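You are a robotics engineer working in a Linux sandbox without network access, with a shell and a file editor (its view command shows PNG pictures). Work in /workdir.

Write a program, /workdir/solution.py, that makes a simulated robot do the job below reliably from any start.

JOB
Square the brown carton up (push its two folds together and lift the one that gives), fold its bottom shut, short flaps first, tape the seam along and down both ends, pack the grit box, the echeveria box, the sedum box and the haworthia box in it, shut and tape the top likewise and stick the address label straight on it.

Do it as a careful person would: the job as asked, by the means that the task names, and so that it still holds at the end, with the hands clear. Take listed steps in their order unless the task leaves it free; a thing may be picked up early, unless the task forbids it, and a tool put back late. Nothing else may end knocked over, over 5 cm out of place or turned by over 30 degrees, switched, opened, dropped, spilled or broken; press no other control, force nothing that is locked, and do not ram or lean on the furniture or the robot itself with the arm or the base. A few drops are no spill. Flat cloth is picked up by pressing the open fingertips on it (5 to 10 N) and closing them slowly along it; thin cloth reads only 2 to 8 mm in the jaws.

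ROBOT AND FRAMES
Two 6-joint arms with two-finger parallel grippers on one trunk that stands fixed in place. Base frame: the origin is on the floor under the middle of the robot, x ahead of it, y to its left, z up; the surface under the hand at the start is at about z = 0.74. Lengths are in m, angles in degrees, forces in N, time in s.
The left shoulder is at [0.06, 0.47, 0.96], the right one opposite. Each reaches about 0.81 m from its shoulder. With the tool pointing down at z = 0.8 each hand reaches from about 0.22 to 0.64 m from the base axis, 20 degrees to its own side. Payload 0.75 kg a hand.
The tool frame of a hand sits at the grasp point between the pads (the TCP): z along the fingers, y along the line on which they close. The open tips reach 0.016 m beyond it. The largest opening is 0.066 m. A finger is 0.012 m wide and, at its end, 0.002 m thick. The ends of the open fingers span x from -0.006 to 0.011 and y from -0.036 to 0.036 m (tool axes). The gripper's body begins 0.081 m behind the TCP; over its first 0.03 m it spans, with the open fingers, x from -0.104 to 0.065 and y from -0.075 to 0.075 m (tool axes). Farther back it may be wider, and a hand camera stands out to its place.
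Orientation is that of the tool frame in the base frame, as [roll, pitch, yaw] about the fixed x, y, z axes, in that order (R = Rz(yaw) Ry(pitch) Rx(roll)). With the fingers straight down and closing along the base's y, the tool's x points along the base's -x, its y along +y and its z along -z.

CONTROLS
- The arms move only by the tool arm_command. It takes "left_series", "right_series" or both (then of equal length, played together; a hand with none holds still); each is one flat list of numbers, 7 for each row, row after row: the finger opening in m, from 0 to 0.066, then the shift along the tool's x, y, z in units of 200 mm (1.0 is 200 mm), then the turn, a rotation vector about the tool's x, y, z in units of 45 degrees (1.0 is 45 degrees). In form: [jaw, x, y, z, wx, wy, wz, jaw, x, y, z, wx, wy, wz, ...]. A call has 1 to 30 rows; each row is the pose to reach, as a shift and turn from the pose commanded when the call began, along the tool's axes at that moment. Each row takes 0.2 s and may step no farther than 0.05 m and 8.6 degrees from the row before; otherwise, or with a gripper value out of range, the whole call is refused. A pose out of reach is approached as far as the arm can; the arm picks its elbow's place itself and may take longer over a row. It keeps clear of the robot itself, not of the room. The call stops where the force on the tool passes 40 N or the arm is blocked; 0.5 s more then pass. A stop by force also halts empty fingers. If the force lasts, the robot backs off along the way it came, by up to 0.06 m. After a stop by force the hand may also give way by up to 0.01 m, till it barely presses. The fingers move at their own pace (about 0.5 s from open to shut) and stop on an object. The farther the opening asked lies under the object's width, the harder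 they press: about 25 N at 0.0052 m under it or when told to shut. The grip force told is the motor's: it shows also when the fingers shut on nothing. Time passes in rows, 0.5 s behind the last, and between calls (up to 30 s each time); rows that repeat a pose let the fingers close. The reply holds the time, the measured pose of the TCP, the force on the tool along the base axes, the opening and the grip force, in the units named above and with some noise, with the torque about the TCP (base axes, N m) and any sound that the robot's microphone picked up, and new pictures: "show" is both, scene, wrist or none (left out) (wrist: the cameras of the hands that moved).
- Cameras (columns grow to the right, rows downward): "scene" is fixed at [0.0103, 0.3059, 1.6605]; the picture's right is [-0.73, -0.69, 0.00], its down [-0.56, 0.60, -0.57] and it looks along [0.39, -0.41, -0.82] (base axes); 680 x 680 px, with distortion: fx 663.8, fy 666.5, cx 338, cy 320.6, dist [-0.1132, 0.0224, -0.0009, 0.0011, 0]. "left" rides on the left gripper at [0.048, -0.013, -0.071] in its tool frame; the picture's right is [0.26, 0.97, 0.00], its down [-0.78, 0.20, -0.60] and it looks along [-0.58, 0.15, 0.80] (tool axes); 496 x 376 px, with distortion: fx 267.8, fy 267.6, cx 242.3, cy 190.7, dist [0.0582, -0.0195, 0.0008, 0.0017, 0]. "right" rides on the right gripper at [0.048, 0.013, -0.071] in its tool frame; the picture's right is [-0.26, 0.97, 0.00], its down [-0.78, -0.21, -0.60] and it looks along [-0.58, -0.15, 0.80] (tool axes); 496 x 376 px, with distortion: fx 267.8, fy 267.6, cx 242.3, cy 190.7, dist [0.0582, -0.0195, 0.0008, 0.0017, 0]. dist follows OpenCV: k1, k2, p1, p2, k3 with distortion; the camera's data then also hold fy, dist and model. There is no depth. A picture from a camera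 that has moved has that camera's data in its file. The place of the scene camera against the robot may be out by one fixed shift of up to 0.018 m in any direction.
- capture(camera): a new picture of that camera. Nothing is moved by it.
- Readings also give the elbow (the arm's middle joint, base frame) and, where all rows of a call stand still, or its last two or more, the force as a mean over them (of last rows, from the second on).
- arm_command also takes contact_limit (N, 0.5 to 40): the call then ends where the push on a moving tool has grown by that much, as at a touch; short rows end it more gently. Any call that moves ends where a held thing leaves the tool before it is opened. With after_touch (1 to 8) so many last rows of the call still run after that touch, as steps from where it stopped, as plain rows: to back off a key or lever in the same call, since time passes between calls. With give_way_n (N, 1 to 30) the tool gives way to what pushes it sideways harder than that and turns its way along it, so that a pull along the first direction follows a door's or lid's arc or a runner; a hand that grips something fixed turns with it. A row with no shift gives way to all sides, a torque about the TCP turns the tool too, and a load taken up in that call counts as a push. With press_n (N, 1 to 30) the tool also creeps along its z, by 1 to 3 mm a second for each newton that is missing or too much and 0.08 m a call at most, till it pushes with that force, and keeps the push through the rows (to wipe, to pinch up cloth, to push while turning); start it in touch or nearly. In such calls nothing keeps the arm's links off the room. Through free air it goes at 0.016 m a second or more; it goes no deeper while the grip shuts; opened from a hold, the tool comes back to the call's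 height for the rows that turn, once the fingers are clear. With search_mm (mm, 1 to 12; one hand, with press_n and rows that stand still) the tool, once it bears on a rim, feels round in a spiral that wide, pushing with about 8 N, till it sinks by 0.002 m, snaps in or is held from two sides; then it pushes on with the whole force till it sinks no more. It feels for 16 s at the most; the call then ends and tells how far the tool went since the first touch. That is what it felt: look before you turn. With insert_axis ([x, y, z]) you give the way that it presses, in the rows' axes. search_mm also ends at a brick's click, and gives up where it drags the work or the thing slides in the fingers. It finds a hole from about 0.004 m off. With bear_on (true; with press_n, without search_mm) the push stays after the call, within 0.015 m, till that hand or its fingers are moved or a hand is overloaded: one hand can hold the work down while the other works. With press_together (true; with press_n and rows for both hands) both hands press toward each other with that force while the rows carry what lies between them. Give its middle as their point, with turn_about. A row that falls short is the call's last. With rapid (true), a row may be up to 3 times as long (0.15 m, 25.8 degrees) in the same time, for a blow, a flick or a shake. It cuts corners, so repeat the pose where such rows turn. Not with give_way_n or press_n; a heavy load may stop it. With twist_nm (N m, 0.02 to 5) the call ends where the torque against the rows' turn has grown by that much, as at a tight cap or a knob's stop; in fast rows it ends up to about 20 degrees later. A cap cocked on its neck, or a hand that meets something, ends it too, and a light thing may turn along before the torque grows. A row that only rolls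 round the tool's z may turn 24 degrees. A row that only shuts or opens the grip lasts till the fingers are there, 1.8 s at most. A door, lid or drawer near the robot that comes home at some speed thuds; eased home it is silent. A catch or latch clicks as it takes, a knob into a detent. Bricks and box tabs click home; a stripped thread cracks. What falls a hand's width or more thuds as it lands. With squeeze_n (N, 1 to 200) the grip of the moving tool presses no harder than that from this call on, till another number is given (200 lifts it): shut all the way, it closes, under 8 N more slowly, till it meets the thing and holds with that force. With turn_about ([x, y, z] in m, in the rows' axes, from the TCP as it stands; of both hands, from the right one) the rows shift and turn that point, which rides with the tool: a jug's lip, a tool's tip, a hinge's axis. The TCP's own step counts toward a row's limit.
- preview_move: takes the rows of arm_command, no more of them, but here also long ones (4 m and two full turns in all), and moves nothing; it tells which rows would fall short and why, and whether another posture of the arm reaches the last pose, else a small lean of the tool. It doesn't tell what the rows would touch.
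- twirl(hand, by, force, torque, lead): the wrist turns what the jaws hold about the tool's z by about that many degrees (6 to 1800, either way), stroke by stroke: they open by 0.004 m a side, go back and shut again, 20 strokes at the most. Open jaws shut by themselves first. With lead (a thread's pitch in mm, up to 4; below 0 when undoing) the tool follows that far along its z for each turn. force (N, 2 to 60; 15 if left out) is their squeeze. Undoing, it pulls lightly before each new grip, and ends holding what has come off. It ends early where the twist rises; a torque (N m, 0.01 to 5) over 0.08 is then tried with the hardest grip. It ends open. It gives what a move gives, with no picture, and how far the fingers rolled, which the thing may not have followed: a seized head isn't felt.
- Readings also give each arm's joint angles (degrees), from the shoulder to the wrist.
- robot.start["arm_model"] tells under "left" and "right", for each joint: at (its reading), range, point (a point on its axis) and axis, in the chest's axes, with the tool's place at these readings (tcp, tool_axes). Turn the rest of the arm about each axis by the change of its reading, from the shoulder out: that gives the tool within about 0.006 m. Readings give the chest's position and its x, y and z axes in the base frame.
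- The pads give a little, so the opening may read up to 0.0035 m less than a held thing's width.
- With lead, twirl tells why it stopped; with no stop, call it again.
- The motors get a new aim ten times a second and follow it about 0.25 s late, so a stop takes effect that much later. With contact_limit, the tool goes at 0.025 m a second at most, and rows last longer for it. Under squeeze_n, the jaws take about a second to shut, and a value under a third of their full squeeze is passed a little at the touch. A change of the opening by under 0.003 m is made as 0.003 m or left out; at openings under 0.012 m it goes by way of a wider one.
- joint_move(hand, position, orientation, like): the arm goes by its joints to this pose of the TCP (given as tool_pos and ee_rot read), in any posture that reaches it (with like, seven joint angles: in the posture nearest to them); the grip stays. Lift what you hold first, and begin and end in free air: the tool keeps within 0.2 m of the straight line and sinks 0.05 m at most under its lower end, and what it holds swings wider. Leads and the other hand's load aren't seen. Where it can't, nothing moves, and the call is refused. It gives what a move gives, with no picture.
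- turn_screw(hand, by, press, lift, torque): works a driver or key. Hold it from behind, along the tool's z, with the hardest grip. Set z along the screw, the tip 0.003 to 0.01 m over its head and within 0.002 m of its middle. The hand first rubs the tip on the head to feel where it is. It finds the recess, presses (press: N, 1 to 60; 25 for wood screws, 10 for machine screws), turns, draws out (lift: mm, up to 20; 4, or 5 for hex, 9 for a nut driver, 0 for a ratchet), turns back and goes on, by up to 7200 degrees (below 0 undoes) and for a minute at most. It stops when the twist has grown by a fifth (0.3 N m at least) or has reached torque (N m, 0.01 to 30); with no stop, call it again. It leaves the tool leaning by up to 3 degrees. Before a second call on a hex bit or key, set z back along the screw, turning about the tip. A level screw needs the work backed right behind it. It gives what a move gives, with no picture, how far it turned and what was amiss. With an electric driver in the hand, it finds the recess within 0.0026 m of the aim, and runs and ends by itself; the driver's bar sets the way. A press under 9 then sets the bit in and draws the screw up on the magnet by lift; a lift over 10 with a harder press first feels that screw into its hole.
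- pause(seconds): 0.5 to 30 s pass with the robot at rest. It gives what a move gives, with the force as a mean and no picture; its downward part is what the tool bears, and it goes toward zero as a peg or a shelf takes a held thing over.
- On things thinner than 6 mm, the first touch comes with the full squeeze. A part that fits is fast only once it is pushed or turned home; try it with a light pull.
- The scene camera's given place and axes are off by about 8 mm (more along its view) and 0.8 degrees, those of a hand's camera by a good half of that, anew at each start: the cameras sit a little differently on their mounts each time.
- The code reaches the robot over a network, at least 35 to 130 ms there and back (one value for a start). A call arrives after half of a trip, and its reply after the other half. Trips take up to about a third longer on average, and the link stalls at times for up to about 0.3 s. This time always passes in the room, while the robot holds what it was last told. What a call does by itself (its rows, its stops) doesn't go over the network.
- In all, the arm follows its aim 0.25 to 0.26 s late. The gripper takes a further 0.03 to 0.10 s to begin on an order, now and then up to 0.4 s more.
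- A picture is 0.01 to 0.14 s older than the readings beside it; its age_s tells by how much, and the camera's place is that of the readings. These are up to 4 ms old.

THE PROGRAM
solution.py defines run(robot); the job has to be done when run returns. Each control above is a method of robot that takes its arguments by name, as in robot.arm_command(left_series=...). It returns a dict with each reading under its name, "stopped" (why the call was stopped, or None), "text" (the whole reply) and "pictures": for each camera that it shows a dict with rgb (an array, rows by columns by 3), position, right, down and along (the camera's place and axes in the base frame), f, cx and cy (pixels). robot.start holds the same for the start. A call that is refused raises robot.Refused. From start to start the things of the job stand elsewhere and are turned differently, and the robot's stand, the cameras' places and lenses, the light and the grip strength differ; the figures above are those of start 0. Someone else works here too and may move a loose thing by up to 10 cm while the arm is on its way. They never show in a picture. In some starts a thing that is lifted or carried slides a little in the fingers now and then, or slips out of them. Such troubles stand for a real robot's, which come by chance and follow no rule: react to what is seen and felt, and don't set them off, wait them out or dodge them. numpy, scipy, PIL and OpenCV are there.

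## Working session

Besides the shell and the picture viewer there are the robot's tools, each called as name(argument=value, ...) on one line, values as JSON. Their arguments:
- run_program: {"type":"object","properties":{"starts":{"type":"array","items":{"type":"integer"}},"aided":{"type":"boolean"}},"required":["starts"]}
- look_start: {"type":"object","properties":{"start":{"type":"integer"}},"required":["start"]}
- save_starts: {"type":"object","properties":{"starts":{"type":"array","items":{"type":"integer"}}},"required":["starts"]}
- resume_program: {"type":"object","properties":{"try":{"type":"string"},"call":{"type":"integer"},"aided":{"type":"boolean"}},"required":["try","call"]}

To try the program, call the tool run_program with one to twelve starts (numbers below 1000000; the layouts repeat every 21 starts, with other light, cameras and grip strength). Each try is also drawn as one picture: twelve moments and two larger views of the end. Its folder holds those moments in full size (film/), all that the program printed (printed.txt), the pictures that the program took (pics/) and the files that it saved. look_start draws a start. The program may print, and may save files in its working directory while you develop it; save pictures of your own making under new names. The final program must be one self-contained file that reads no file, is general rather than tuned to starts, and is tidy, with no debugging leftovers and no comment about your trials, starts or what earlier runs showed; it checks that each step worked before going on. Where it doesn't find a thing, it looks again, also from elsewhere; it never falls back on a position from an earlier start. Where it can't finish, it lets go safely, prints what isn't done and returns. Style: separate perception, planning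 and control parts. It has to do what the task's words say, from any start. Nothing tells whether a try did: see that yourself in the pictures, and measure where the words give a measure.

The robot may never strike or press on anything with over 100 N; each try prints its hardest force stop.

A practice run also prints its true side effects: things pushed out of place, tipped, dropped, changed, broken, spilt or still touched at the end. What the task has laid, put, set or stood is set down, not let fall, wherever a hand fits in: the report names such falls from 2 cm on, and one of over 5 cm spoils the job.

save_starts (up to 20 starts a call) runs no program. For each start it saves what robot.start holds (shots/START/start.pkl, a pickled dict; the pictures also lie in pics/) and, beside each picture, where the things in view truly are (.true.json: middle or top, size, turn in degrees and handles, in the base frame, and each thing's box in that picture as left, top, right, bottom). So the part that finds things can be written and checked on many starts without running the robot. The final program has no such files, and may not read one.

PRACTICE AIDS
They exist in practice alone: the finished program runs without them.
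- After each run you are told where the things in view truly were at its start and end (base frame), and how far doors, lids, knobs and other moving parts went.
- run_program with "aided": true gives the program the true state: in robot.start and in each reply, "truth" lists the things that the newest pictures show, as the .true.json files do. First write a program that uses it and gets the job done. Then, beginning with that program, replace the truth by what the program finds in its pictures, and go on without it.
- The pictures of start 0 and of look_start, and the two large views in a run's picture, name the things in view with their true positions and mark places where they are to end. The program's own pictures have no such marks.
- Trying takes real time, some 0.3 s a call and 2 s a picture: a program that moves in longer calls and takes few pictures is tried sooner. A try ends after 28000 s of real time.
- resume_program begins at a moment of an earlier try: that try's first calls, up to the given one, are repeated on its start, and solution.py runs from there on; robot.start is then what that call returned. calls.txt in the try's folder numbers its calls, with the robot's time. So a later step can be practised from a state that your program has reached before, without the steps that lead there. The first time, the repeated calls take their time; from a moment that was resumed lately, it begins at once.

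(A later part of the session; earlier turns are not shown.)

View /workdir/tmp/a.png

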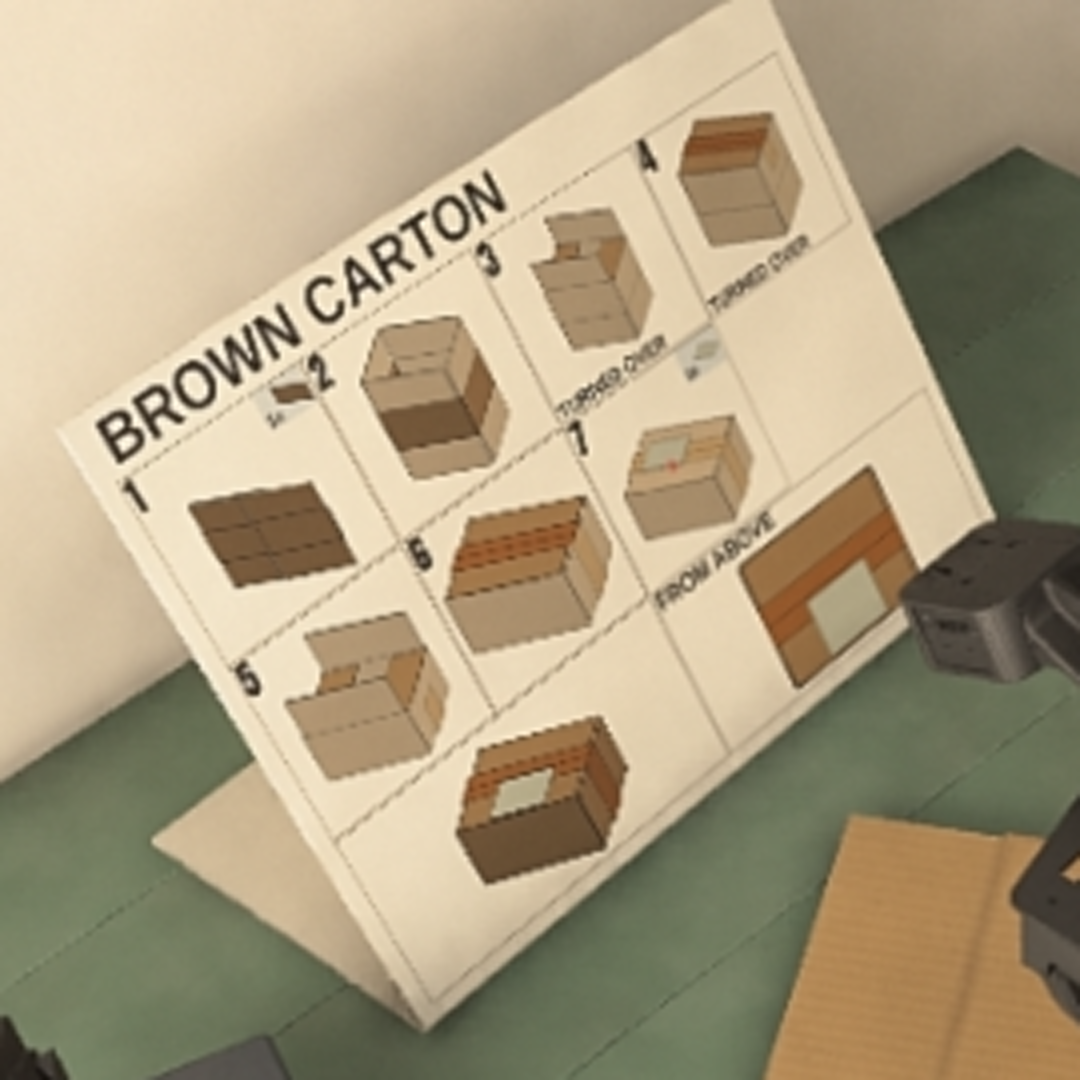

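View /workdir/tmp/b.png

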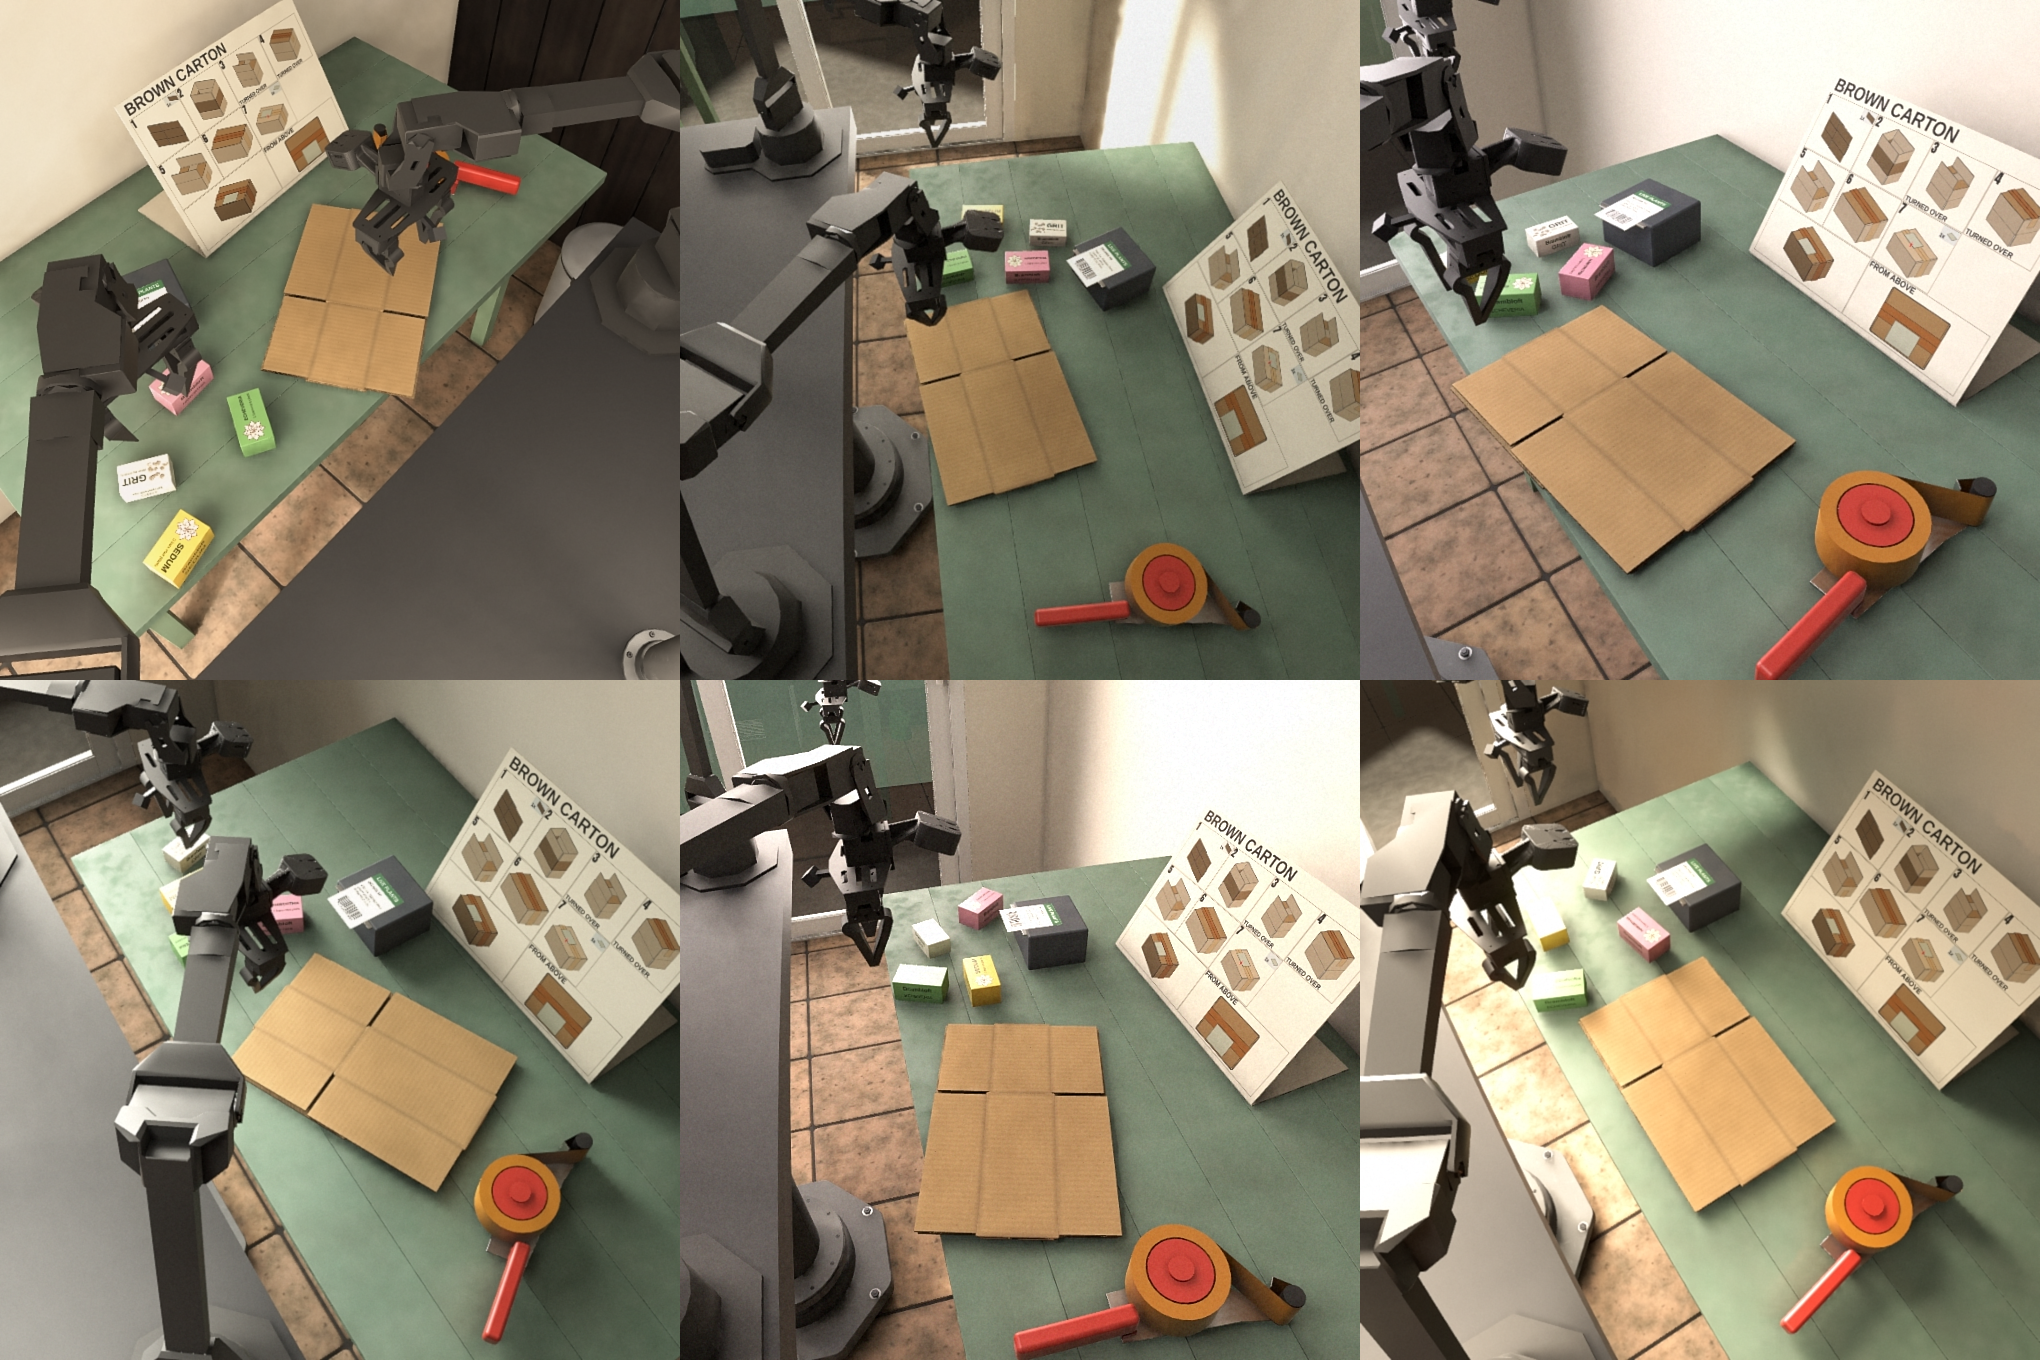

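View /workdir/tmp/c.png

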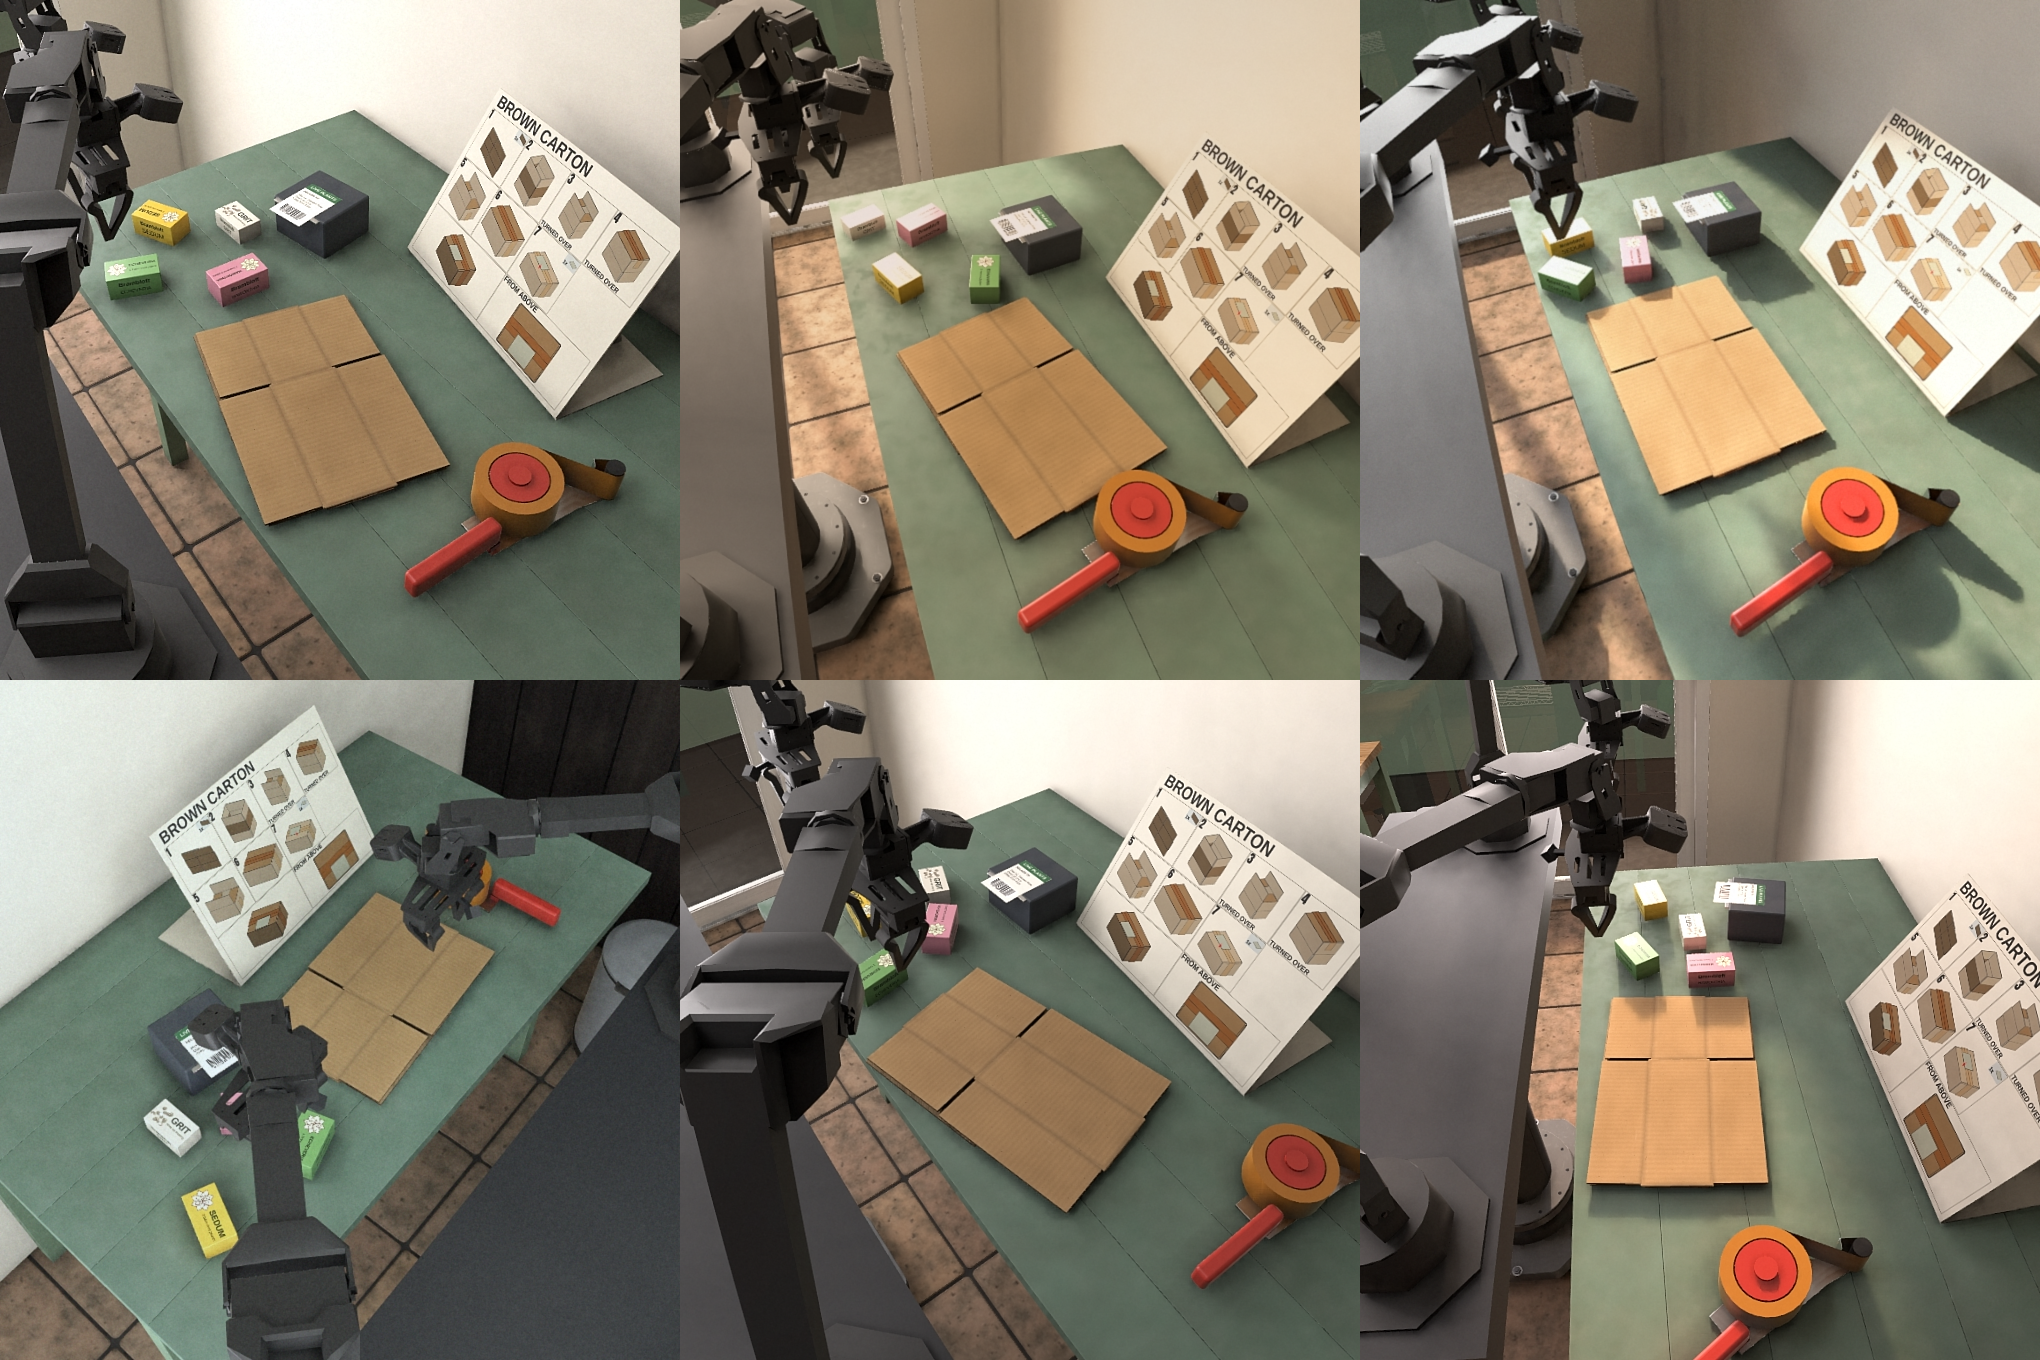

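```bash
cd /workdir; python3 -c "
import json,pickle
for i in range(20):
    T={}
    for c in ['scene','left','right']:
        for t in json.load(open(f'shots/{i}/pics/000_{c}.true.json'))['things']: T[t['name']]=t
    d=pickle.load(open(f'shots/{i}/start.pkl','rb'))
    print(i,'cam',d['pictures']['scene']['position'],d['pictures']['scene']['f'], 'sh',d['arm_model']['left']['point'][1],d['arm_model']['right']['point'][1], d['chest position'])
    for n in T:
        if 'flap' in n or 'wall' in n or 'inside' in n: continue
        t=T[n]; print('   ',n[:12],t.get('centre'),t.get('size'),t.get('yaw'),t.get('handles',''))
" | head -120
```

```text
0 cam [0.0103 0.3059 1.6605] 663.8 sh [0.06, 0.47, 0.0] [0.06, -0.47, 0.0] [0.0002, -0.0, 0.9601]
    brown carton [0.417, -0.146, 0.742] [0.22, 0.096, 0.004] -58.0 
    grit box [0.447, 0.252, 0.756] [0.075, 0.045, 0.032] 59.0 
    echeveria bo [0.401, 0.087, 0.76] [0.085, 0.05, 0.04] -27.0 
    sedum box [0.332, 0.283, 0.76] [0.085, 0.05, 0.04] 104.0 
    haworthia bo [0.531, 0.116, 0.76] [0.085, 0.05, 0.04] -84.0 
    address labe [0.637, 0.081, 0.815] [0.07, 0.1, 0.0] -108.0 
    label feeder [0.668, 0.07, 0.777] [0.12, 0.118, 0.075] -108.0 
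1 cam [ 0.3909 -0.5581  1.6204] 557.8 sh [0.06, 0.47, 0.0] [0.06, -0.47, 0.0] [0.0001, -0.0, 0.9599]
    brown carton [0.404, -0.047, 0.742] [0.22, 0.096, 0.004] -82.0 
    grit box [0.575, 0.207, 0.756] [0.075, 0.045, 0.032] -11.0 
    echeveria bo [0.364, 0.138, 0.76] [0.085, 0.05, 0.04] 8.0 
    sedum box [0.445, 0.259, 0.76] [0.085, 0.05, 0.04] -9.0 
    haworthia bo [0.516, 0.12, 0.76] [0.085, 0.05, 0.04] -7.0 
    address labe [0.642, 0.065, 0.815] [0.07, 0.1, 0.0] -70.0 
2 cam [ 0.2046 -0.6816  1.3854] 706.0 sh [0.06, 0.47, 0.0] [0.06, -0.47, 0.0] [0.0001, -0.0, 0.9602]
    grit box [0.572, 0.273, 0.756] [0.075, 0.045, 0.032] -1.0 
    echeveria bo [0.447, 0.158, 0.76] [0.085, 0.05, 0.04] 149.0 
    sedum box [0.429, 0.274, 0.76] [0.085, 0.05, 0.04] 9.0 
    haworthia bo [0.57, 0.145, 0.76] [0.085, 0.05, 0.04] -144.0 
    address labe [0.673, 0.179, 0.815] [0.07, 0.1, 0.0] -77.0 
3 cam [ 0.1429 -0.647   1.8944] 847.1 sh [0.06, 0.47, 0.0] [0.06, -0.47, 0.0] [0.0001, -0.0001, 0.9598]
    brown carton [0.447, -0.096, 0.742] [0.22, 0.096, 0.004] -65.0 
    grit box [0.429, 0.358, 0.756] [0.075, 0.045, 0.032] 17.0 
    echeveria bo [0.357, 0.162, 0.76] [0.085, 0.05, 0.04] -179.0 
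    sedum box [0.387, 0.26, 0.76] [0.085, 0.05, 0.04] -179.0 
    haworthia bo [0.491, 0.144, 0.76] [0.085, 0.05, 0.04] -26.0 
    address labe [0.607, 0.055, 0.815] [0.07, 0.1, 0.0] -91.0 
    label feeder [0.64, 0.055, 0.777] [0.12, 0.118, 0.075] -91.0 
4 cam [ 0.3313 -0.7377  1.4406] 611.4 sh [0.06, 0.47, 0.0] [0.06, -0.47, 0.0] [0.0, -0.0001, 0.9601]
    grit box [0.435, 0.209, 0.756] [0.075, 0.045, 0.032] -75.0 
    echeveria bo [0.396, 0.076, 0.76] [0.085, 0.05, 0.04] -23.0 
    sedum box [0.498, 0.057, 0.76] [0.085, 0.05, 0.04] 88.0 
    haworthia bo [0.548, 0.278, 0.76] [0.085, 0.05, 0.04] 41.0 
    address labe [0.611, 0.143, 0.815] [0.07, 0.1, 0.0] -92.0 
5 cam [ 0.2591 -0.5248  1.6023] 603.7 sh [0.06, 0.47, 0.0] [0.06, -0.47, 0.0] [0.0, -0.0002, 0.9602]
    grit box [0.529, 0.253, 0.756] [0.075, 0.045, 0.032] 47.0 
    echeveria bo [0.355, 0.061, 0.76] [0.085, 0.05, 0.04] -24.0 
    sedum box [0.396, 0.205, 0.76] [0.085, 0.05, 0.04] 85.0 
    haworthia bo [0.532, 0.089, 0.76] [0.085, 0.05, 0.04] 101.0 
    address labe [0.628, 0.12, 0.815] [0.07, 0.1, 0.0] -90.0 
    label feeder [0.661, 0.12, 0.777] [0.12, 0.118, 0.075] -90.0 
6 cam [ 0.0403 -0.8981  1.6354] 847.1 sh [0.06, 0.47, 0.0] [0.06, -0.47, 0.0] [-0.0001, -0.0002, 0.9599]
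    grit box [0.582, 0.19, 0.756] [0.075, 0.045, 0.032] -86.0 
    echeveria bo [0.369, 0.156, 0.76] [0.085, 0.05, 0.04] -20.0 
    sedum box [0.471, 0.264, 0.76] [0.085, 0.05, 0.04] 117.0 
    haworthia bo [0.503, 0.052, 0.76] [0.085, 0.05, 0.04] 179.0 
    address labe [0.662, 0.095, 0.815] [0.07, 0.1, 0.0] -79.0 
7 cam [ 0.3203 -0.703   1.4584] 593.0 sh [0.06, 0.47, 0.0] [0.06, -0.47, 0.0] [-0.0002, 0.0001, 0.9602]
    brown carton [0.496, -0.142, 0.742] [0.22, 0.096, 0.004] -78.0 
    grit box [0.356, 0.29, 0.756] [0.075, 0.045, 0.032] -163.0 
    echeveria bo [0.535, 0.042, 0.76] [0.085, 0.05, 0.04] -109.0 
    sedum box [0.389, 0.097, 0.76] [0.085, 0.05, 0.04] -68.0 
    haworthia bo [0.464, 0.235, 0.76] [0.085, 0.05, 0.04] 21.0 
    address labe [0.627, 0.104, 0.815] [0.07, 0.1, 0.0] -83.0 
    label feeder [0.659, 0.108, 0.777] [0.12, 0.118, 0.075] -83.0 
8 cam [ 0.2666 -0.7115  1.4251] 571.9 sh [0.06, 0.47, 0.0] [0.06, -0.47, 0.0] [-0.0002, -0.0, 0.96]
    brown carton [0.48, -0.105, 0.742] [0.22, 0.096, 0.004] -90.0 
    grit box [0.548, 0.219, 0.756] [0.075, 0.045, 0.032] 83.0 
    echeveria bo [0.349, 0.087, 0.76] [0.085, 0.05, 0.04] -48.0 
    sedum box [0.379, 0.201, 0.76] [0.085, 0.05, 0.04] -173.0 
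    haworthia bo [0.478, 0.089, 0.76] [0.085, 0.05, 0.04] -103.0 
    address labe [0.628, 0.12, 0.815] [0.07, 0.1, 0.0] -90.0 
9 cam [6.0000e-04 5.1430e-01 1.9008e+00] 847.1 sh [0.06, 0.47, 0.0] [0.06, -0.47, 0.0] [0.0002, 0.0, 0.9601]
    brown carton [0.516, -0.14, 0.742] [0.22, 0.096, 0.004] -85.0 
    grit box [0.593, 0.194, 0.756] [0.075, 0.045, 0.032] 179.0 
    echeveria bo [0.419, 0.085, 0.76] [0.085, 0.05, 0.04] 107.0 
    sedum box [0.444, 0.263, 0.76] [0.085, 0.05, 0.04] 156.0 
    haworthia bo [0.52, 0.103, 0.76] [0.085, 0.05, 0.04] 40.0 
    address labe [0.623, 0.072, 0.815] [0.07, 0.1, 0.0] -100.0 
    label feeder [0.655, 0.066, 0.777] [0.12, 0.118, 0.075] -100.0 
10 cam [ 0.1441 -0.5811  1.4842] 631.3 sh [0.06, 0.47, 0.0] [0.06, -0.47, 0.0] [0.0001, 0.0001, 0.9601]
    brown carton [0.44, -0.105, 0.742] [0.22, 0.096, 0.004] -76.0 
    grit box [0.581, 0.243, 0.756] [0.075, 0.045, 0.032] -111.0 
    echeveria bo [0.383, 0.095, 0.76] [0.085, 0.05, 0.04] -169.0 
    sedum box [0.444, 0.252, 0.76] [0.085, 0.05, 0.04] 82.0 
    haworthia bo [0.525, 0.133, 0.76] [0.085, 0.05, 0.04] 48.0 
    address labe [0.667, 0.105, 0.815] [0.07, 0.1, 0.0] -87.0 
11 cam [ 0.3838 -0.7644  1.486 ] 581.7 sh [0.06, 0.47, 0.0] [0.06, -0.47, 0.0] [0.0001, 0.0001, 0.96]
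    brown carton [0.413, -0.126, 0.742] [0.22, 0.096, 0.004] -96.0 
    grit box [0.463, 0.155, 0.756] [0.075, 0.045, 0.032] 92.0 
    echeveria bo [0.351, 0.087, 0.76] [0.085, 0.05, 0.04] -63.0 
    sedum box [0.385, 0.266, 0.76] [0.085, 0.05, 0.04] -77.0 
    haworthia bo [0.485, 0.033, 0.76] [0.085, 0.05, 0.04] 178.0 
    address labe [0.562, 0.193, 0.815] [0.07, 0.1, 0.0] -103.0 
12 cam [ 0.3279 -0.7558  1.4075] 608.4 sh [0.06, 0.47, 0.0] [0.06, -0.47, 0.0] [0.0001, 0.0002, 0.9602]
    brown carton [0.49, -0.172, 0.742] [0.22, 0.096, 0.004] -99.0 
    grit box [0.367, 0.151, 0.756] [0.075, 0.045, 0.032] -27.0 
    echeveria bo [0.391, 0.046, 0.76] [0.085, 0.05, 0.04] 121.0 
    sedum box [0.481, 0.239, 0.76] [0.085, 0.05, 0.04] -19.0 
    haworthia bo [0.533, 0.013, 0.76] [0.085, 0.05, 0.04] 23.0 
    address labe [0.629, 0.142, 0.815] [0.07, 0.1, 0.0] -68.0 
    label feeder [0.66, 0.155, 0.777] [0.12, 0.118, 0.075] -68.0 
13 cam [ 0.3594 -0.6907  1.5387] 589.1 sh [0.06, 0.47, 0.0] [0.06, -0.47, 0.0] [-0.0, 0.0, 0.9601]
    brown carton [0.43, -0.155, 0.742] [0.22, 0.096, 0.004] -90.0 
    grit box [0.615, -0.047, 0.756] [0.075, 0.045, 0.032] 151.0 
    echeveria bo [0.28, 0.183, 0.76] [0.085, 0.05, 0.04] 100.0 
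    sedum box [0.469, 0.041, 0.76] [0.085, 0.05, 0.04] 115.0 
    haworthia bo [0.427, 0.211, 0.76] [0.085, 0.05, 0.04] -160.0 
    address labe [0.578, 0.07, 0.815] [0.07, 0.1, 0.0] -90.0 
14 cam [ 0.1053 -0.7089  1.8223] 847.1 sh [0.06, 0.47, 0.0] [0.06, -0.47, 0.0] [-0.0001, 0.0001, 0.9601]
    brown carton [0.49, -0.086, 0.742] [0.22, 0.096, 0.004] -94.0 
    grit box [0.445, 0.189, 0.756] [0.075, 0.045, 0.032] 165.0 
    echeveria bo [0.421, 0.079, 0.76] [0.085, 0.05, 0.04] 0.0 
    sedum box [0.336, 0.214, 0.76] [0.085, 0.05, 0.04] 69.0 
    haworthia bo [0.547, 0.096, 0.76] [0.085, 0.05, 0.04] -31.0 
    address labe [0.669, 0.128, 0.815] [0.07, 0.1, 0.0] -74.0 
15 cam [ 0.3964 -0.7247  1.5017] 581.2 sh [0.06, 0.47, 0.0] [0.06, -0.47, 0.0] [-0.0, -0.0001, 0.9601]
    brown carton [0.48, -0.155, 0.742] [0.22, 0.096, 0.004] -90.0 
    grit box [0.39, 0.123, 0.756] [0.075, 0.045, 0.032] 133.0 
    echeveria bo [0.631, 0.172, 0.76] [0.085, 0.05, 0.04] -7.0 
    sedum box [0.515, 0.208, 0.76] [0.085, 0.05, 0.04] 31.0 
    haworthia bo [0.513, 0.071, 0.76] [0.085, 0.05, 0.04] 163.0 
    address labe [0.628, 0.07, 0.815] [0.07, 0.1, 0.0] -90.0 
    label feeder [0.661, 0.07, 0.777] [0.12, 0.118, 0.075] -90.0 
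16 cam [ 0.3145 -0.6106  1.6131] 715.0 sh [0.06, 0.47, 0.0] [0.06, -0.47, 0.0] [0.0, 0.0001, 0.9599]
    brown carton [0.421, -0.11, 0.742] [0.22, 0.096, 0.004] -94.0 
    grit box [0.462, 0.215, 0.756] [0.075, 0.045, 0.032] 92.0 
    echeveria bo [0.399, 0.086, 0.76] [0.085, 0.05, 0.04] -21.0 
    sedum box [0.578, 0.234, 0.76] [0.085, 0.05, 0.04] 44.0 
```

```bash
mkdir -p /workdir/dev && cd /workdir && cat > dev/base0.py <<'EOF'
import numpy as np, time, os, pickle, math
from scipy.spatial.transform import Rotation as Rot, Slerp
np.set_printoptions(precision=4, suppress=True, linewidth=160)
def eul(e): return Rot.from_euler('xyz', e, degrees=True).as_matrix()
def Rz(a): return Rot.from_euler('z', a, degrees=True).as_matrix()
def Ry(a): return Rot.from_euler('y', a, degrees=True).as_matrix()
def Rx(a): return Rot.from_euler('x', a, degrees=True).as_matrix()
DOWN = np.diag([-1., 1., -1.])
class B:
    def __init__(s, robot):
        s.r = robot; s.last = robot.start
        s.cmd = {}
        for h in ('left', 'right'):
            s.cmd[h] = [np.array(s.last[h + '_tool_pos']), eul(s.last[h + '_ee_rot']), min(0.066, s.last[h + '_grip_width'])]
    def meas(s, h): return np.array(s.last[h + '_tool_pos']), eul(s.last[h + '_ee_rot'])
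    def go(s, v=0.04, w=7, hold=0, show=None, kw={}, **t):
        n = 1
        for h, (p, R, j) in t.items():
            p0, R0, _ = s.cmd[h]
            n = max(n, math.ceil(np.linalg.norm(np.array(p) - p0) / v), math.ceil(np.degrees(Rot.from_matrix(R0.T @ R).magnitude()) / w))
        paths = {}
        for h, (p, R, j) in t.items():
            p0, R0, _ = s.cmd[h]
            rv = Rot.from_matrix(R0.T @ R).as_rotvec()
            paths[h] = [(p0 + (np.array(p) - p0) * min(1, k / n), R0 @ Rot.from_rotvec(rv * min(1, k / n)).as_matrix(), j) for k in range(1, n + 1 + hold)]
        N = n + hold
        for a in range(0, N, 20):
            args = dict(kw)
            for h in paths:
                p0, R0, _ = s.cmd[h]; rows = []
                for p, R, j in paths[h][a:a + 20]:
                    rows += [j] + list(R0.T @ (p - p0) / 0.2) + list(np.degrees(Rot.from_matrix(R0.T @ R).as_rotvec()) / 45)
                args[h + '_series'] = [float(x) for x in rows]
                s.cmd[h] = list(paths[h][a:a + 20][-1])
            if show and a + 20 >= N: args['show'] = show
            s.last = s.r.arm_command(**args)
        return s.last
EOF
cat dev/base0.py > solution.py; cat >> solution.py <<'EOF'
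def run(robot):
    print(os.getcwd(), os.listdir('.'), os.path.exists('/workdir/dev'))
    print([m for m in dir(robot) if not m.startswith('_')])
    b = B(robot)
    t=time.time()
    r = b.go(right=([0.40, -0.43, 1.0], DOWN @ Ry(25), 0.066), left=([0.52, 0.2, 1.0], DOWN@ Ry(20), 0.066), show='both')
    print(time.time()-t); print(r['text']); print(r.keys()); print(b.cmd)
    print(r.get('truth'))
    r = b.go(right=([0.52, -0.43, 0.92], DOWN @ Ry(25), 0.066), left=([0.55, 0.12, 0.9], DOWN, 0.066), show='wrist')
    print(r['text'])
    r = b.go(right=([0.62, -0.50, 0.88], DOWN @ Ry(25), 0.066), left=([0.54, 0.08, 0.85], DOWN@Ry(-30), 0.066), show='wrist')
    print(r['text'])
    r = b.go(right=([0.55, -0.2, 0.98], DOWN @ Ry(-25), 0.066), show='wrist')
    r = b.go(right=([0.62, -0.28, 0.9], DOWN @ Ry(-25), 0.066), show='wrist')
    print(r['text'])
    r = robot.capture(camera='scene')
    print(r['text'], r.keys())
    r = robot.preview_move(right_series=[0.066,0,0,3,0,0,0])
    print(r)
EOF
```

```text
(no output)
```

run_program(starts=[8], aided=true)

```text
start 8: the program ran to its end; ended at 9 s after 7 calls; force stops 0; side effects: none; picture: runs/002_start8/film.png
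truly, at the start (base frame, m): brown carton middle [0.48, -0.105, 0.742], turned -90.0 degrees; grit box middle [0.548, 0.219, 0.756], turned 83.0 degrees; brown carton inside top [0.438, -0.105, 0.818], turned -90.0 degrees; echeveria box middle [0.349, 0.087, 0.76], turned -48.0 degrees; sedum box middle [0.379, 0.201, 0.76], turned -173.0 degrees; haworthia box middle [0.478, 0.089, 0.76], turned -103.0 degrees; address label middle [0.628, 0.12, 0.815], turned -90.0 degrees; brown carton left bottom flap middle [0.398, -0.07, 0.748], turned to 0.0 degrees (shut 90.0, open 0.0); brown carton front bottom flap middle [0.394, -0.105, 0.742], turned to 0.0 degrees (shut 90.0, open 0.0); brown carton back bottom flap middle [0.394, -0.255, 0.751], turned to 0.0 degrees (shut 90.0, open 0.0); brown carton left wall middle [0.48, -0.07, 0.748], turned to 2.0 degrees (shut 90.0, open 0.0); brown carton right bottom flap middle [0.397, -0.29, 0.744], turned to -0.0 degrees (shut 90.0, open 0.0); brown carton back wall middle [0.48, -0.255, 0.751], turned to 178.0 degrees (shut 90.0, open 0.0); brown carton right wall middle [0.48, -0.29, 0.744], turned to 2.0 degrees (shut 90.0, open 0.0); brown carton left top flap middle [0.562, -0.07, 0.748], turned to 0.0 degrees (shut 90.0, open 0.0); brown carton front top flap middle [0.566, -0.105, 0.742], turned to 0.0 degrees (shut 90.0, open 0.0)
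truly, at the end (base frame, m): grit box middle [0.548, 0.219, 0.756], turned 83.0 degrees; brown carton inside top [0.438, -0.105, 0.818], turned -90.0 degrees; echeveria box middle [0.349, 0.087, 0.76], turned -48.0 degrees; sedum box middle [0.379, 0.201, 0.76], turned -173.0 degrees; haworthia box middle [0.478, 0.089, 0.76], turned -103.0 degrees; address label middle [0.628, 0.12, 0.815], turned -90.0 degrees; label feeder middle [0.661, 0.12, 0.777], turned -90.0 degrees; brown carton left wall middle [0.48, -0.07, 0.748], turned to 2.0 degrees (shut 90.0, open 0.0); brown carton left top flap middle [0.562, -0.07, 0.748], turned to 0.0 degrees (shut 90.0, open 0.0); brown carton back top flap middle [0.566, -0.255, 0.751], turned to 0.0 degrees (shut 90.0, open 0.0); brown carton right top flap middle [0.562, -0.29, 0.744], turned to -0.0 degrees (shut 90.0, open 0.0); brown carton back wall middle [0.48, -0.255, 0.751], turned to 178.0 degrees (shut 90.0, open 0.0); brown carton left bottom flap middle [0.398, -0.07, 0.748], turned to 0.0 degrees (shut 90.0, open 0.0); brown carton front top flap middle [0.566, -0.105, 0.742], turned to 0.0 degrees (shut 90.0, open 0.0); brown carton right wall middle [0.48, -0.29, 0.744], turned to 2.0 degrees (shut 90.0, open 0.0); brown carton front bottom flap middle [0.394, -0.105, 0.742], turned to 0.0 degrees (shut 90.0, open 0.0)
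truly, parts that move: brown carton left bottom flap turns from 90 (shut) to 0 (open) degrees: 0 at the start, 0 to 0 on the way, 0 at the end; brown carton front bottom flap turns from 90 (shut) to 0 (open) degrees: 0 at the start, 0 to 0 on the way, 0 at the end; brown carton back bottom flap turns from 90 (shut) to 0 (open) degrees: 0 at the start, 0 to 0 on the way, 0 at the end; brown carton left wall turns from 90 (shut) to 0 (open) degrees: 2 at the start, 2 to 2 on the way, 2 at the end; brown carton right bottom flap turns from 90 (shut) to 0 (open) degrees: -0 at the start, -0 to -0 on the way, -0 at the end; brown carton back wall turns from 90 (shut) to 0 (open) degrees: 178 at the start, 178 to 178 on the way, 178 at the end; brown carton right wall turns from 90 (shut) to 0 (open) degrees: 2 at the start, 2 to 2 on the way, 2 at the end; brown carton left top flap turns from 90 (shut) to 0 (open) degrees: 0 at the start, 0 to 0 on the way, 0 at the end
74, 0.78]}, {'name': 'sedum box', 'centre': [0.379, 0.201, 0.76], 'size': [0.085, 0.05, 0.04], 'yaw': -173.0, 'tilt': 0, 'foot_top_z': [0.74, 0.78]}, {'name': 'haworthia box', 'centre': [0.478, 0.089, 0.76], 'size': [0.085, 0.05, 0.04], 'yaw': -103.0, 'tilt': 0, 'foot_top_z': [0.74, 0.78]}, {'name': 'address label', 'centre': [0.628, 0.12, 0.815], 'size': [0.07, 0.1, 0.0], 'yaw': -90.0, 'tilt': 0, 'foot_top_z': [0.814, 0.816]}, {'name': 'label feeder', 'centre': [0.661, 0.12, 0.777], 'size': [0.12, 0.118, 0.075], 'yaw': -90.0, 'tilt': 0, 'foot_top_z': [0.74, 0.815]}, {'name': 'brown carton left wall', 'centre': [0.48, -0.07, 0.748], 'moves': 'turns', 'axis': [-1.0, 0.0, 0.0], 'pivot': [0.48, -0.145, 0.749], 'now': 2.0, 'shut_open': [90.0, 0.0]}, {'name': 'brown carton left top flap', 'centre': [0.562, -0.07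, 0.748], 'handles': [[0.592, -0.07, 0.748]], 'moves': 'turns', 'axis': [0.0, 1.0, -0.03], 'pivot': [0.524, -0.07, 0.748], 'now': 0.0, 'shut_open': [90.0, 0.0]}, {'name': 'brown carton back top flap', 'centre': [0.566, -0.255, 0.751], 'handles': [[0.596, -0.255, 0.751]], 'moves': 'turns', 'axis': [0.0, 1.0, 0.0], 'pivot': [0.528, -0.255, 0.751], 'now': 0.0, 'shut_open': [90.0, 0.0]}, {'name': 'brown carton right top flap', 'centre': [0.562, -0.29, 0.744], 'handles': [[0.592, -0.29, 0.744]], 'moves': 'turns', 'axis': [0.0, -1.0, 0.03], 'pivot': [0.524, -0.29, 0.744], 'now': -0.0, 'shut_open': [90.0, 0.0]}, {'name': 'brown carton back wall', 'centre': [0.48, -0.255, 0.751], 'moves': 'turns', 'axis': [-1.0, 0.0, 0.0], 'pivot': [0.48, -0.365, 0.749], 'now': 178.0, 'shut_open': [90.0, 0.0]}, {'name': 'brown carton left bottom flap', 'centre': [0.398, -0.07, 0.748], 'handles': [[0.368, -0.094, 0.749]], 'moves': 'turns', 'axis': [0.0, -1.0, 0.03], 'pivot': [0.436, -0.07, 0.748], 'now': 0.0, 'shut_open': [90.0, 0.0]}, {'name': 'brown carton front top flap', 'centre': [0.566, -0.105, 0.742], 'handles': [[0.596, -0.105, 0.742]], 'moves': 'turns', 'axis': [0.0, -1.0, 0.0], 'pivot': [0.528, -0.105, 0.742], 'now': 0.0, 'shut_open': [90.0, 0.0]}, {'name': 'brown carton right wall', 'centre': [0.48, -0.29, 0.744], 'moves': 'turns', 'axis': [-1.0, 0.0, 0.0], 'pivot': [0.48, -0.215, 0.743], 'now': 2.0, 'shut_open': [90.0, 0.0]}, {'name': 'brown carton front bottom flap', 'centre': [0.394, -0.105, 0.742], 'handles': [[0.364, -0.069, 0.742]], 'moves': 'turns', 'axis': [0.0, 1.0, 0.0], 'pivot': [0.432, -0.105, 0.742], 'now': 0.0, 'shut_open': [90.0, 0.0]}], 'pictures': {}}
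```

```bash
cd /workdir; ls -R runs | head -50; cut -c1-400 runs/002_start8/printed.txt; cat runs/002_start8/calls.txt | cut -c1-200
```

```text
runs:
002_start8

runs/002_start8:
calls.txt
film
film.png
pics
printed.txt
solution.py

runs/002_start8/film:
00_0s.png
01_0s.png
02_2s.png
03_2s.png
04_2s.png
05_8s.png
06_8s.png
07_9s.png
08_9s.png
09_9s.png
10_9s.png
11_9s.png

runs/002_start8/pics:
000_left.json
000_left.png
000_right.json
000_right.png
000_scene.json
000_scene.png
001_left.json
001_left.png
001_right.json
001_right.png
001_scene.json
001_scene.png
002_left.json
002_left.png
002_right.json
002_right.png
003_left.json
003_left.png
003_right.json
003_right.png
004_right.json
004_right.png
006_right.json
006_right.png
/workdir/runs/002_start8 ['.link', 'solution.py', 'printed.txt', 'pics'] True
['Refused', 'start']
2.927835702896118
time: 2.2
left_tool_pos: [0.4822, 0.1865, 1.0048]
left_ee_rot: [-180.0, -16.7, 180.0]
left_force: [-0.5, 0.1, 0.1]
left_moment: [0.07, 0.04, 0.07]
left_grip_width: 0.066
left_grasp_force: 0.0
left_joint angles: [30.6, 52.9, 0.0, 17.1, 10.2, 124.0, 35.2]
left_elbow: [0.297, 0.33, 1.094]
left hand out of reach, approached as far as the arm can: row 7 (row 7: joint 5 at its end (1 is at the shoulder); short by 0.015 m and 2.0 degrees)
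right_tool_pos: [0.3887, -0.3912, 1.0056]
right_ee_rot: [179.2, -22.1, -180.0]
right_force: [-5.6, -0.6, -2.0]
right_moment: [0.0, -0.05, -0.04]
right_grip_width: 0.066
right_grasp_force: 0.1
right_joint angles: [10.6, 11.0, 0.0, 89.1, 4.9, 101.5, 10.8]
right_elbow: [0.1742, -0.4489, 1.2428]
left joints allow a turn about the tool's z of: [210.0, -140.0]
right joints allow a turn about the tool's z of: [160.0, -180.0]
chest position: [-0.0002, -0.0, 0.96]
chest axes: [[1.0, 0.0, 0.0], [0.0, 1.0, 0.0], [0.0, 0.0, 1.0]]
dict_keys(['stopped', 'text', 'time', 'left_tool_pos', 'left_ee_rot', 'left_force', 'left_moment', 'left_grip_width', 'left_grasp_force', 'left_joint angles', 'left_elbow', 'left hand out of reach, approached as far as the arm can', 'right_tool_pos', 'right_ee_rot', 'right_force', 'right_moment', 'right_grip_width', 'right_grasp_force', 'right_joint angles', 'right_elbow', "left joints allow a tur
{'left': [array([0.52, 0.2 , 1.  ]), array([[-0.9397,  0.    , -0.342 ],
       [-0.    ,  1.    ,  0.    ],
       [ 0.342 ,  0.    , -0.9397]]), 0.066], 'right': [array([ 0.4 , -0.43,  1.  ]), array([[-0.9063,  0.    , -0.4226],
       [-0.    ,  1.    ,  0.    ],
       [ 0.4226, -0.    , -0.9063]]), 0.066]}
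[{'name': 'brown carton', 'centre': [0.48, -0.105, 0.742], 'size': [0.22, 0.096, 0.004], 'yaw': -90.0, 'tilt': 0, 'foot_top_z': [0.74, 0.743]}, {'name': 'grit box', 'centre': [0.548, 0.219, 0.756], 'size': [0.075, 0.045, 0.032], 'yaw': 83.0, 'tilt': 0, 'foot_top_z': [0.74, 0.772]}, {'name': 'brown carton inside', 'top': [0.438, -0.105, 0.818], 'size': [0.208, 0.138], 'yaw': -90.0}, {'name': 'echev
time: 3.7
left_tool_pos: [0.5198, 0.1072, 0.9127]
left_ee_rot: [-179.5, 3.7, 179.8]
left_force: [-1.9, 2.5, 0.8]
left_moment: [0.01, 0.05, -0.09]
left_grip_width: 0.066
left_grasp_force: 0.1
left_joint angles: [38.9, 52.9, 0.0, 33.6, -1.9, 90.4, 38.6]
left_elbow: [0.2741, 0.2971, 1.0942]
right_tool_pos: [0.5122, -0.3875, 0.9286]
right_ee_rot: [179.2, -22.3, -179.9]
right_force: [-8.1, -0.5, -0.9]
right_moment: [0.0, -0.07, -0.07]
right_grip_width: 0.066
right_grasp_force: 0.0
right_joint angles: [8.6, 39.5, 0.0, 58.2, 4.2, 104.3, 8.8]
right_elbow: [0.294, -0.4349, 1.1539]
left joints allow a turn about the tool's z of: [210.0, -130.0]
right joints allow a turn about the tool's z of: [160.0, -180.0]
chest position: [-0.0002, -0.0, 0.96]
chest axes: [[1.0, 0.0, 0.0], [0.0, 1.0, 0.0], [0.0, 0.0, 1.0]]
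time: 5.2
left_tool_pos: [0.5127, 0.0764, 0.8543]
left_ee_rot: [179.1, 26.6, 179.7]
left_force: [7.8, -6.3, -1.6]
left_moment: [0.01, 0.03, -0.06]
left_grip_width: 0.066
left_grasp_force: 0.1
left_joint angles: [47.5, 44.9, 0.0, 64.1, -24.2, 55.4, 58.4]
left_elbow: [0.232, 0.2833, 1.1299]
right_tool_pos: [0.5745, -0.4303, 0.9063]
right_ee_rot: [179.1, -22.3, 180.0]
right_force: [-2.4, -0.6, 0.5]
right_moment: [0.02, -0.02, -0.02]
right_grip_width: 0.066
right_grasp_force: 0.0
right_joint angles: [3.5, 65.0, 0.0, 13.7, 2.7, 123.5, 4.7]
right_elbow: [0.357, -0.4521, 1.033]
right hand out of reach, approached as far as the arm can: row 4 (row 4: the arm is stretched; short by 0.027 m and 0.0 degrees)
left joints allow a turn about the tool's z of: [230.0, -110.0]
right joints allow a turn about the tool's z of: [170.0, -180.0]
chest position: [-0.0002, -0.0, 0.96]
chest axes: [[1.0, 0.0, 0.0], [0.0, 1.0, 0.0], [0.0, 0.0, 1.0]]
time: 9.2
left_tool_pos: [0.5133, 0.0767, 0.8552]
left_ee_rot: [179.0, 26.9, 179.6]
left_force: [5.8, -6.1, -0.7]
left_moment: [0.06, 0.04, -0.04]
left_grip_width: 0.066
left_grasp_force: 0.0
left_joint angles: [47.5, 44.8, 0.0, 64.3, -24.6, 55.2, 58.6]
left_elbow: [0.2312, 0.2831, 1.1309]
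right_tool_pos: [0.573, -0.2141, 0.9336]
right_ee_rot: [179.2, 28.3, 179.3]
right_force: [0.3, 1.0, 1.2]
right_moment: [-0.04, 0.02, -0.08]
right_grip_width: 0.066
right_grasp_force: 0.1
right_joint angles: [31.3, 29.8, 0.0, 75.9, -18.0, 50.7, 40.3]
right_elbow: [0.232, -0.366, 1.1911]
right joints allow a turn about the tool's z of: [130.0, -210.0]
chest position: [-0.0002, -0.0, 0.96]
chest axes: [[1.0, 0.0, 0.0], [0.0, 1.0, 0.0], [0.0, 0.0, 1.0]]
taken dict_keys(['stopped', 'text', 'taken', 'truth', 'pictures'])
{'stopped': None, 'text': 'right hand would fall short: row 1 (row 1: joint 2 at its end (1 is at the shoulder); short by 0.375 m and 0.0 degrees; no clear posture reaches the last pose from here)', 'right hand would fall short': 'row 1 (row 1: joint 2 at its end (1 is at the shoulder); short by 0.375 m and 0.0 degrees; no clear posture reaches the last pose from here)', 'truth': [{'name': 'grit b
1 2.2 s arm_command
2 3.7 s arm_command
3 5.2 s arm_command
4 7.7 s arm_command
5 9.2 s arm_command
6 9.3 s capture
7 9.4 s preview_move
```

```bash
cd /workdir; cat > dev/mont.py <<'EOF'
import sys, cv2, numpy as np
# usage: mont.py out cols scale files...
out, cols, sc = sys.argv[1], int(sys.argv[2]), float(sys.argv[3])
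ims = []
for f in sys.argv[4:]:
    im = cv2.imread(f)
    im = cv2.resize(im, None, fx=sc, fy=sc, interpolation=cv2.INTER_CUBIC if sc > 1 else cv2.INTER_AREA)
    cv2.putText(im, f.split('/')[-1][:-4], (4, 14), 0, 0.45, (0, 255, 255), 1)
    ims.append(im)
H = max(i.shape[0] for i in ims); W = max(i.shape[1] for i in ims)
rows = (len(ims) + cols - 1) // cols
M = np.zeros((rows * H, cols * W, 3), np.uint8)
for k, im in enumerate(ims):
    M[k // cols * H:k // cols * H + im.shape[0], k % cols * W:k % cols * W + im.shape[1]] = im
cv2.imwrite(out, M)
EOF
P=runs/002_start8/pics; python3 dev/mont.py tmp/a.png 3 1.2 $P/00[1-3]_right.png $P/00[2-3]_left.png $P/004_right.png
```

```text
(no output)
```

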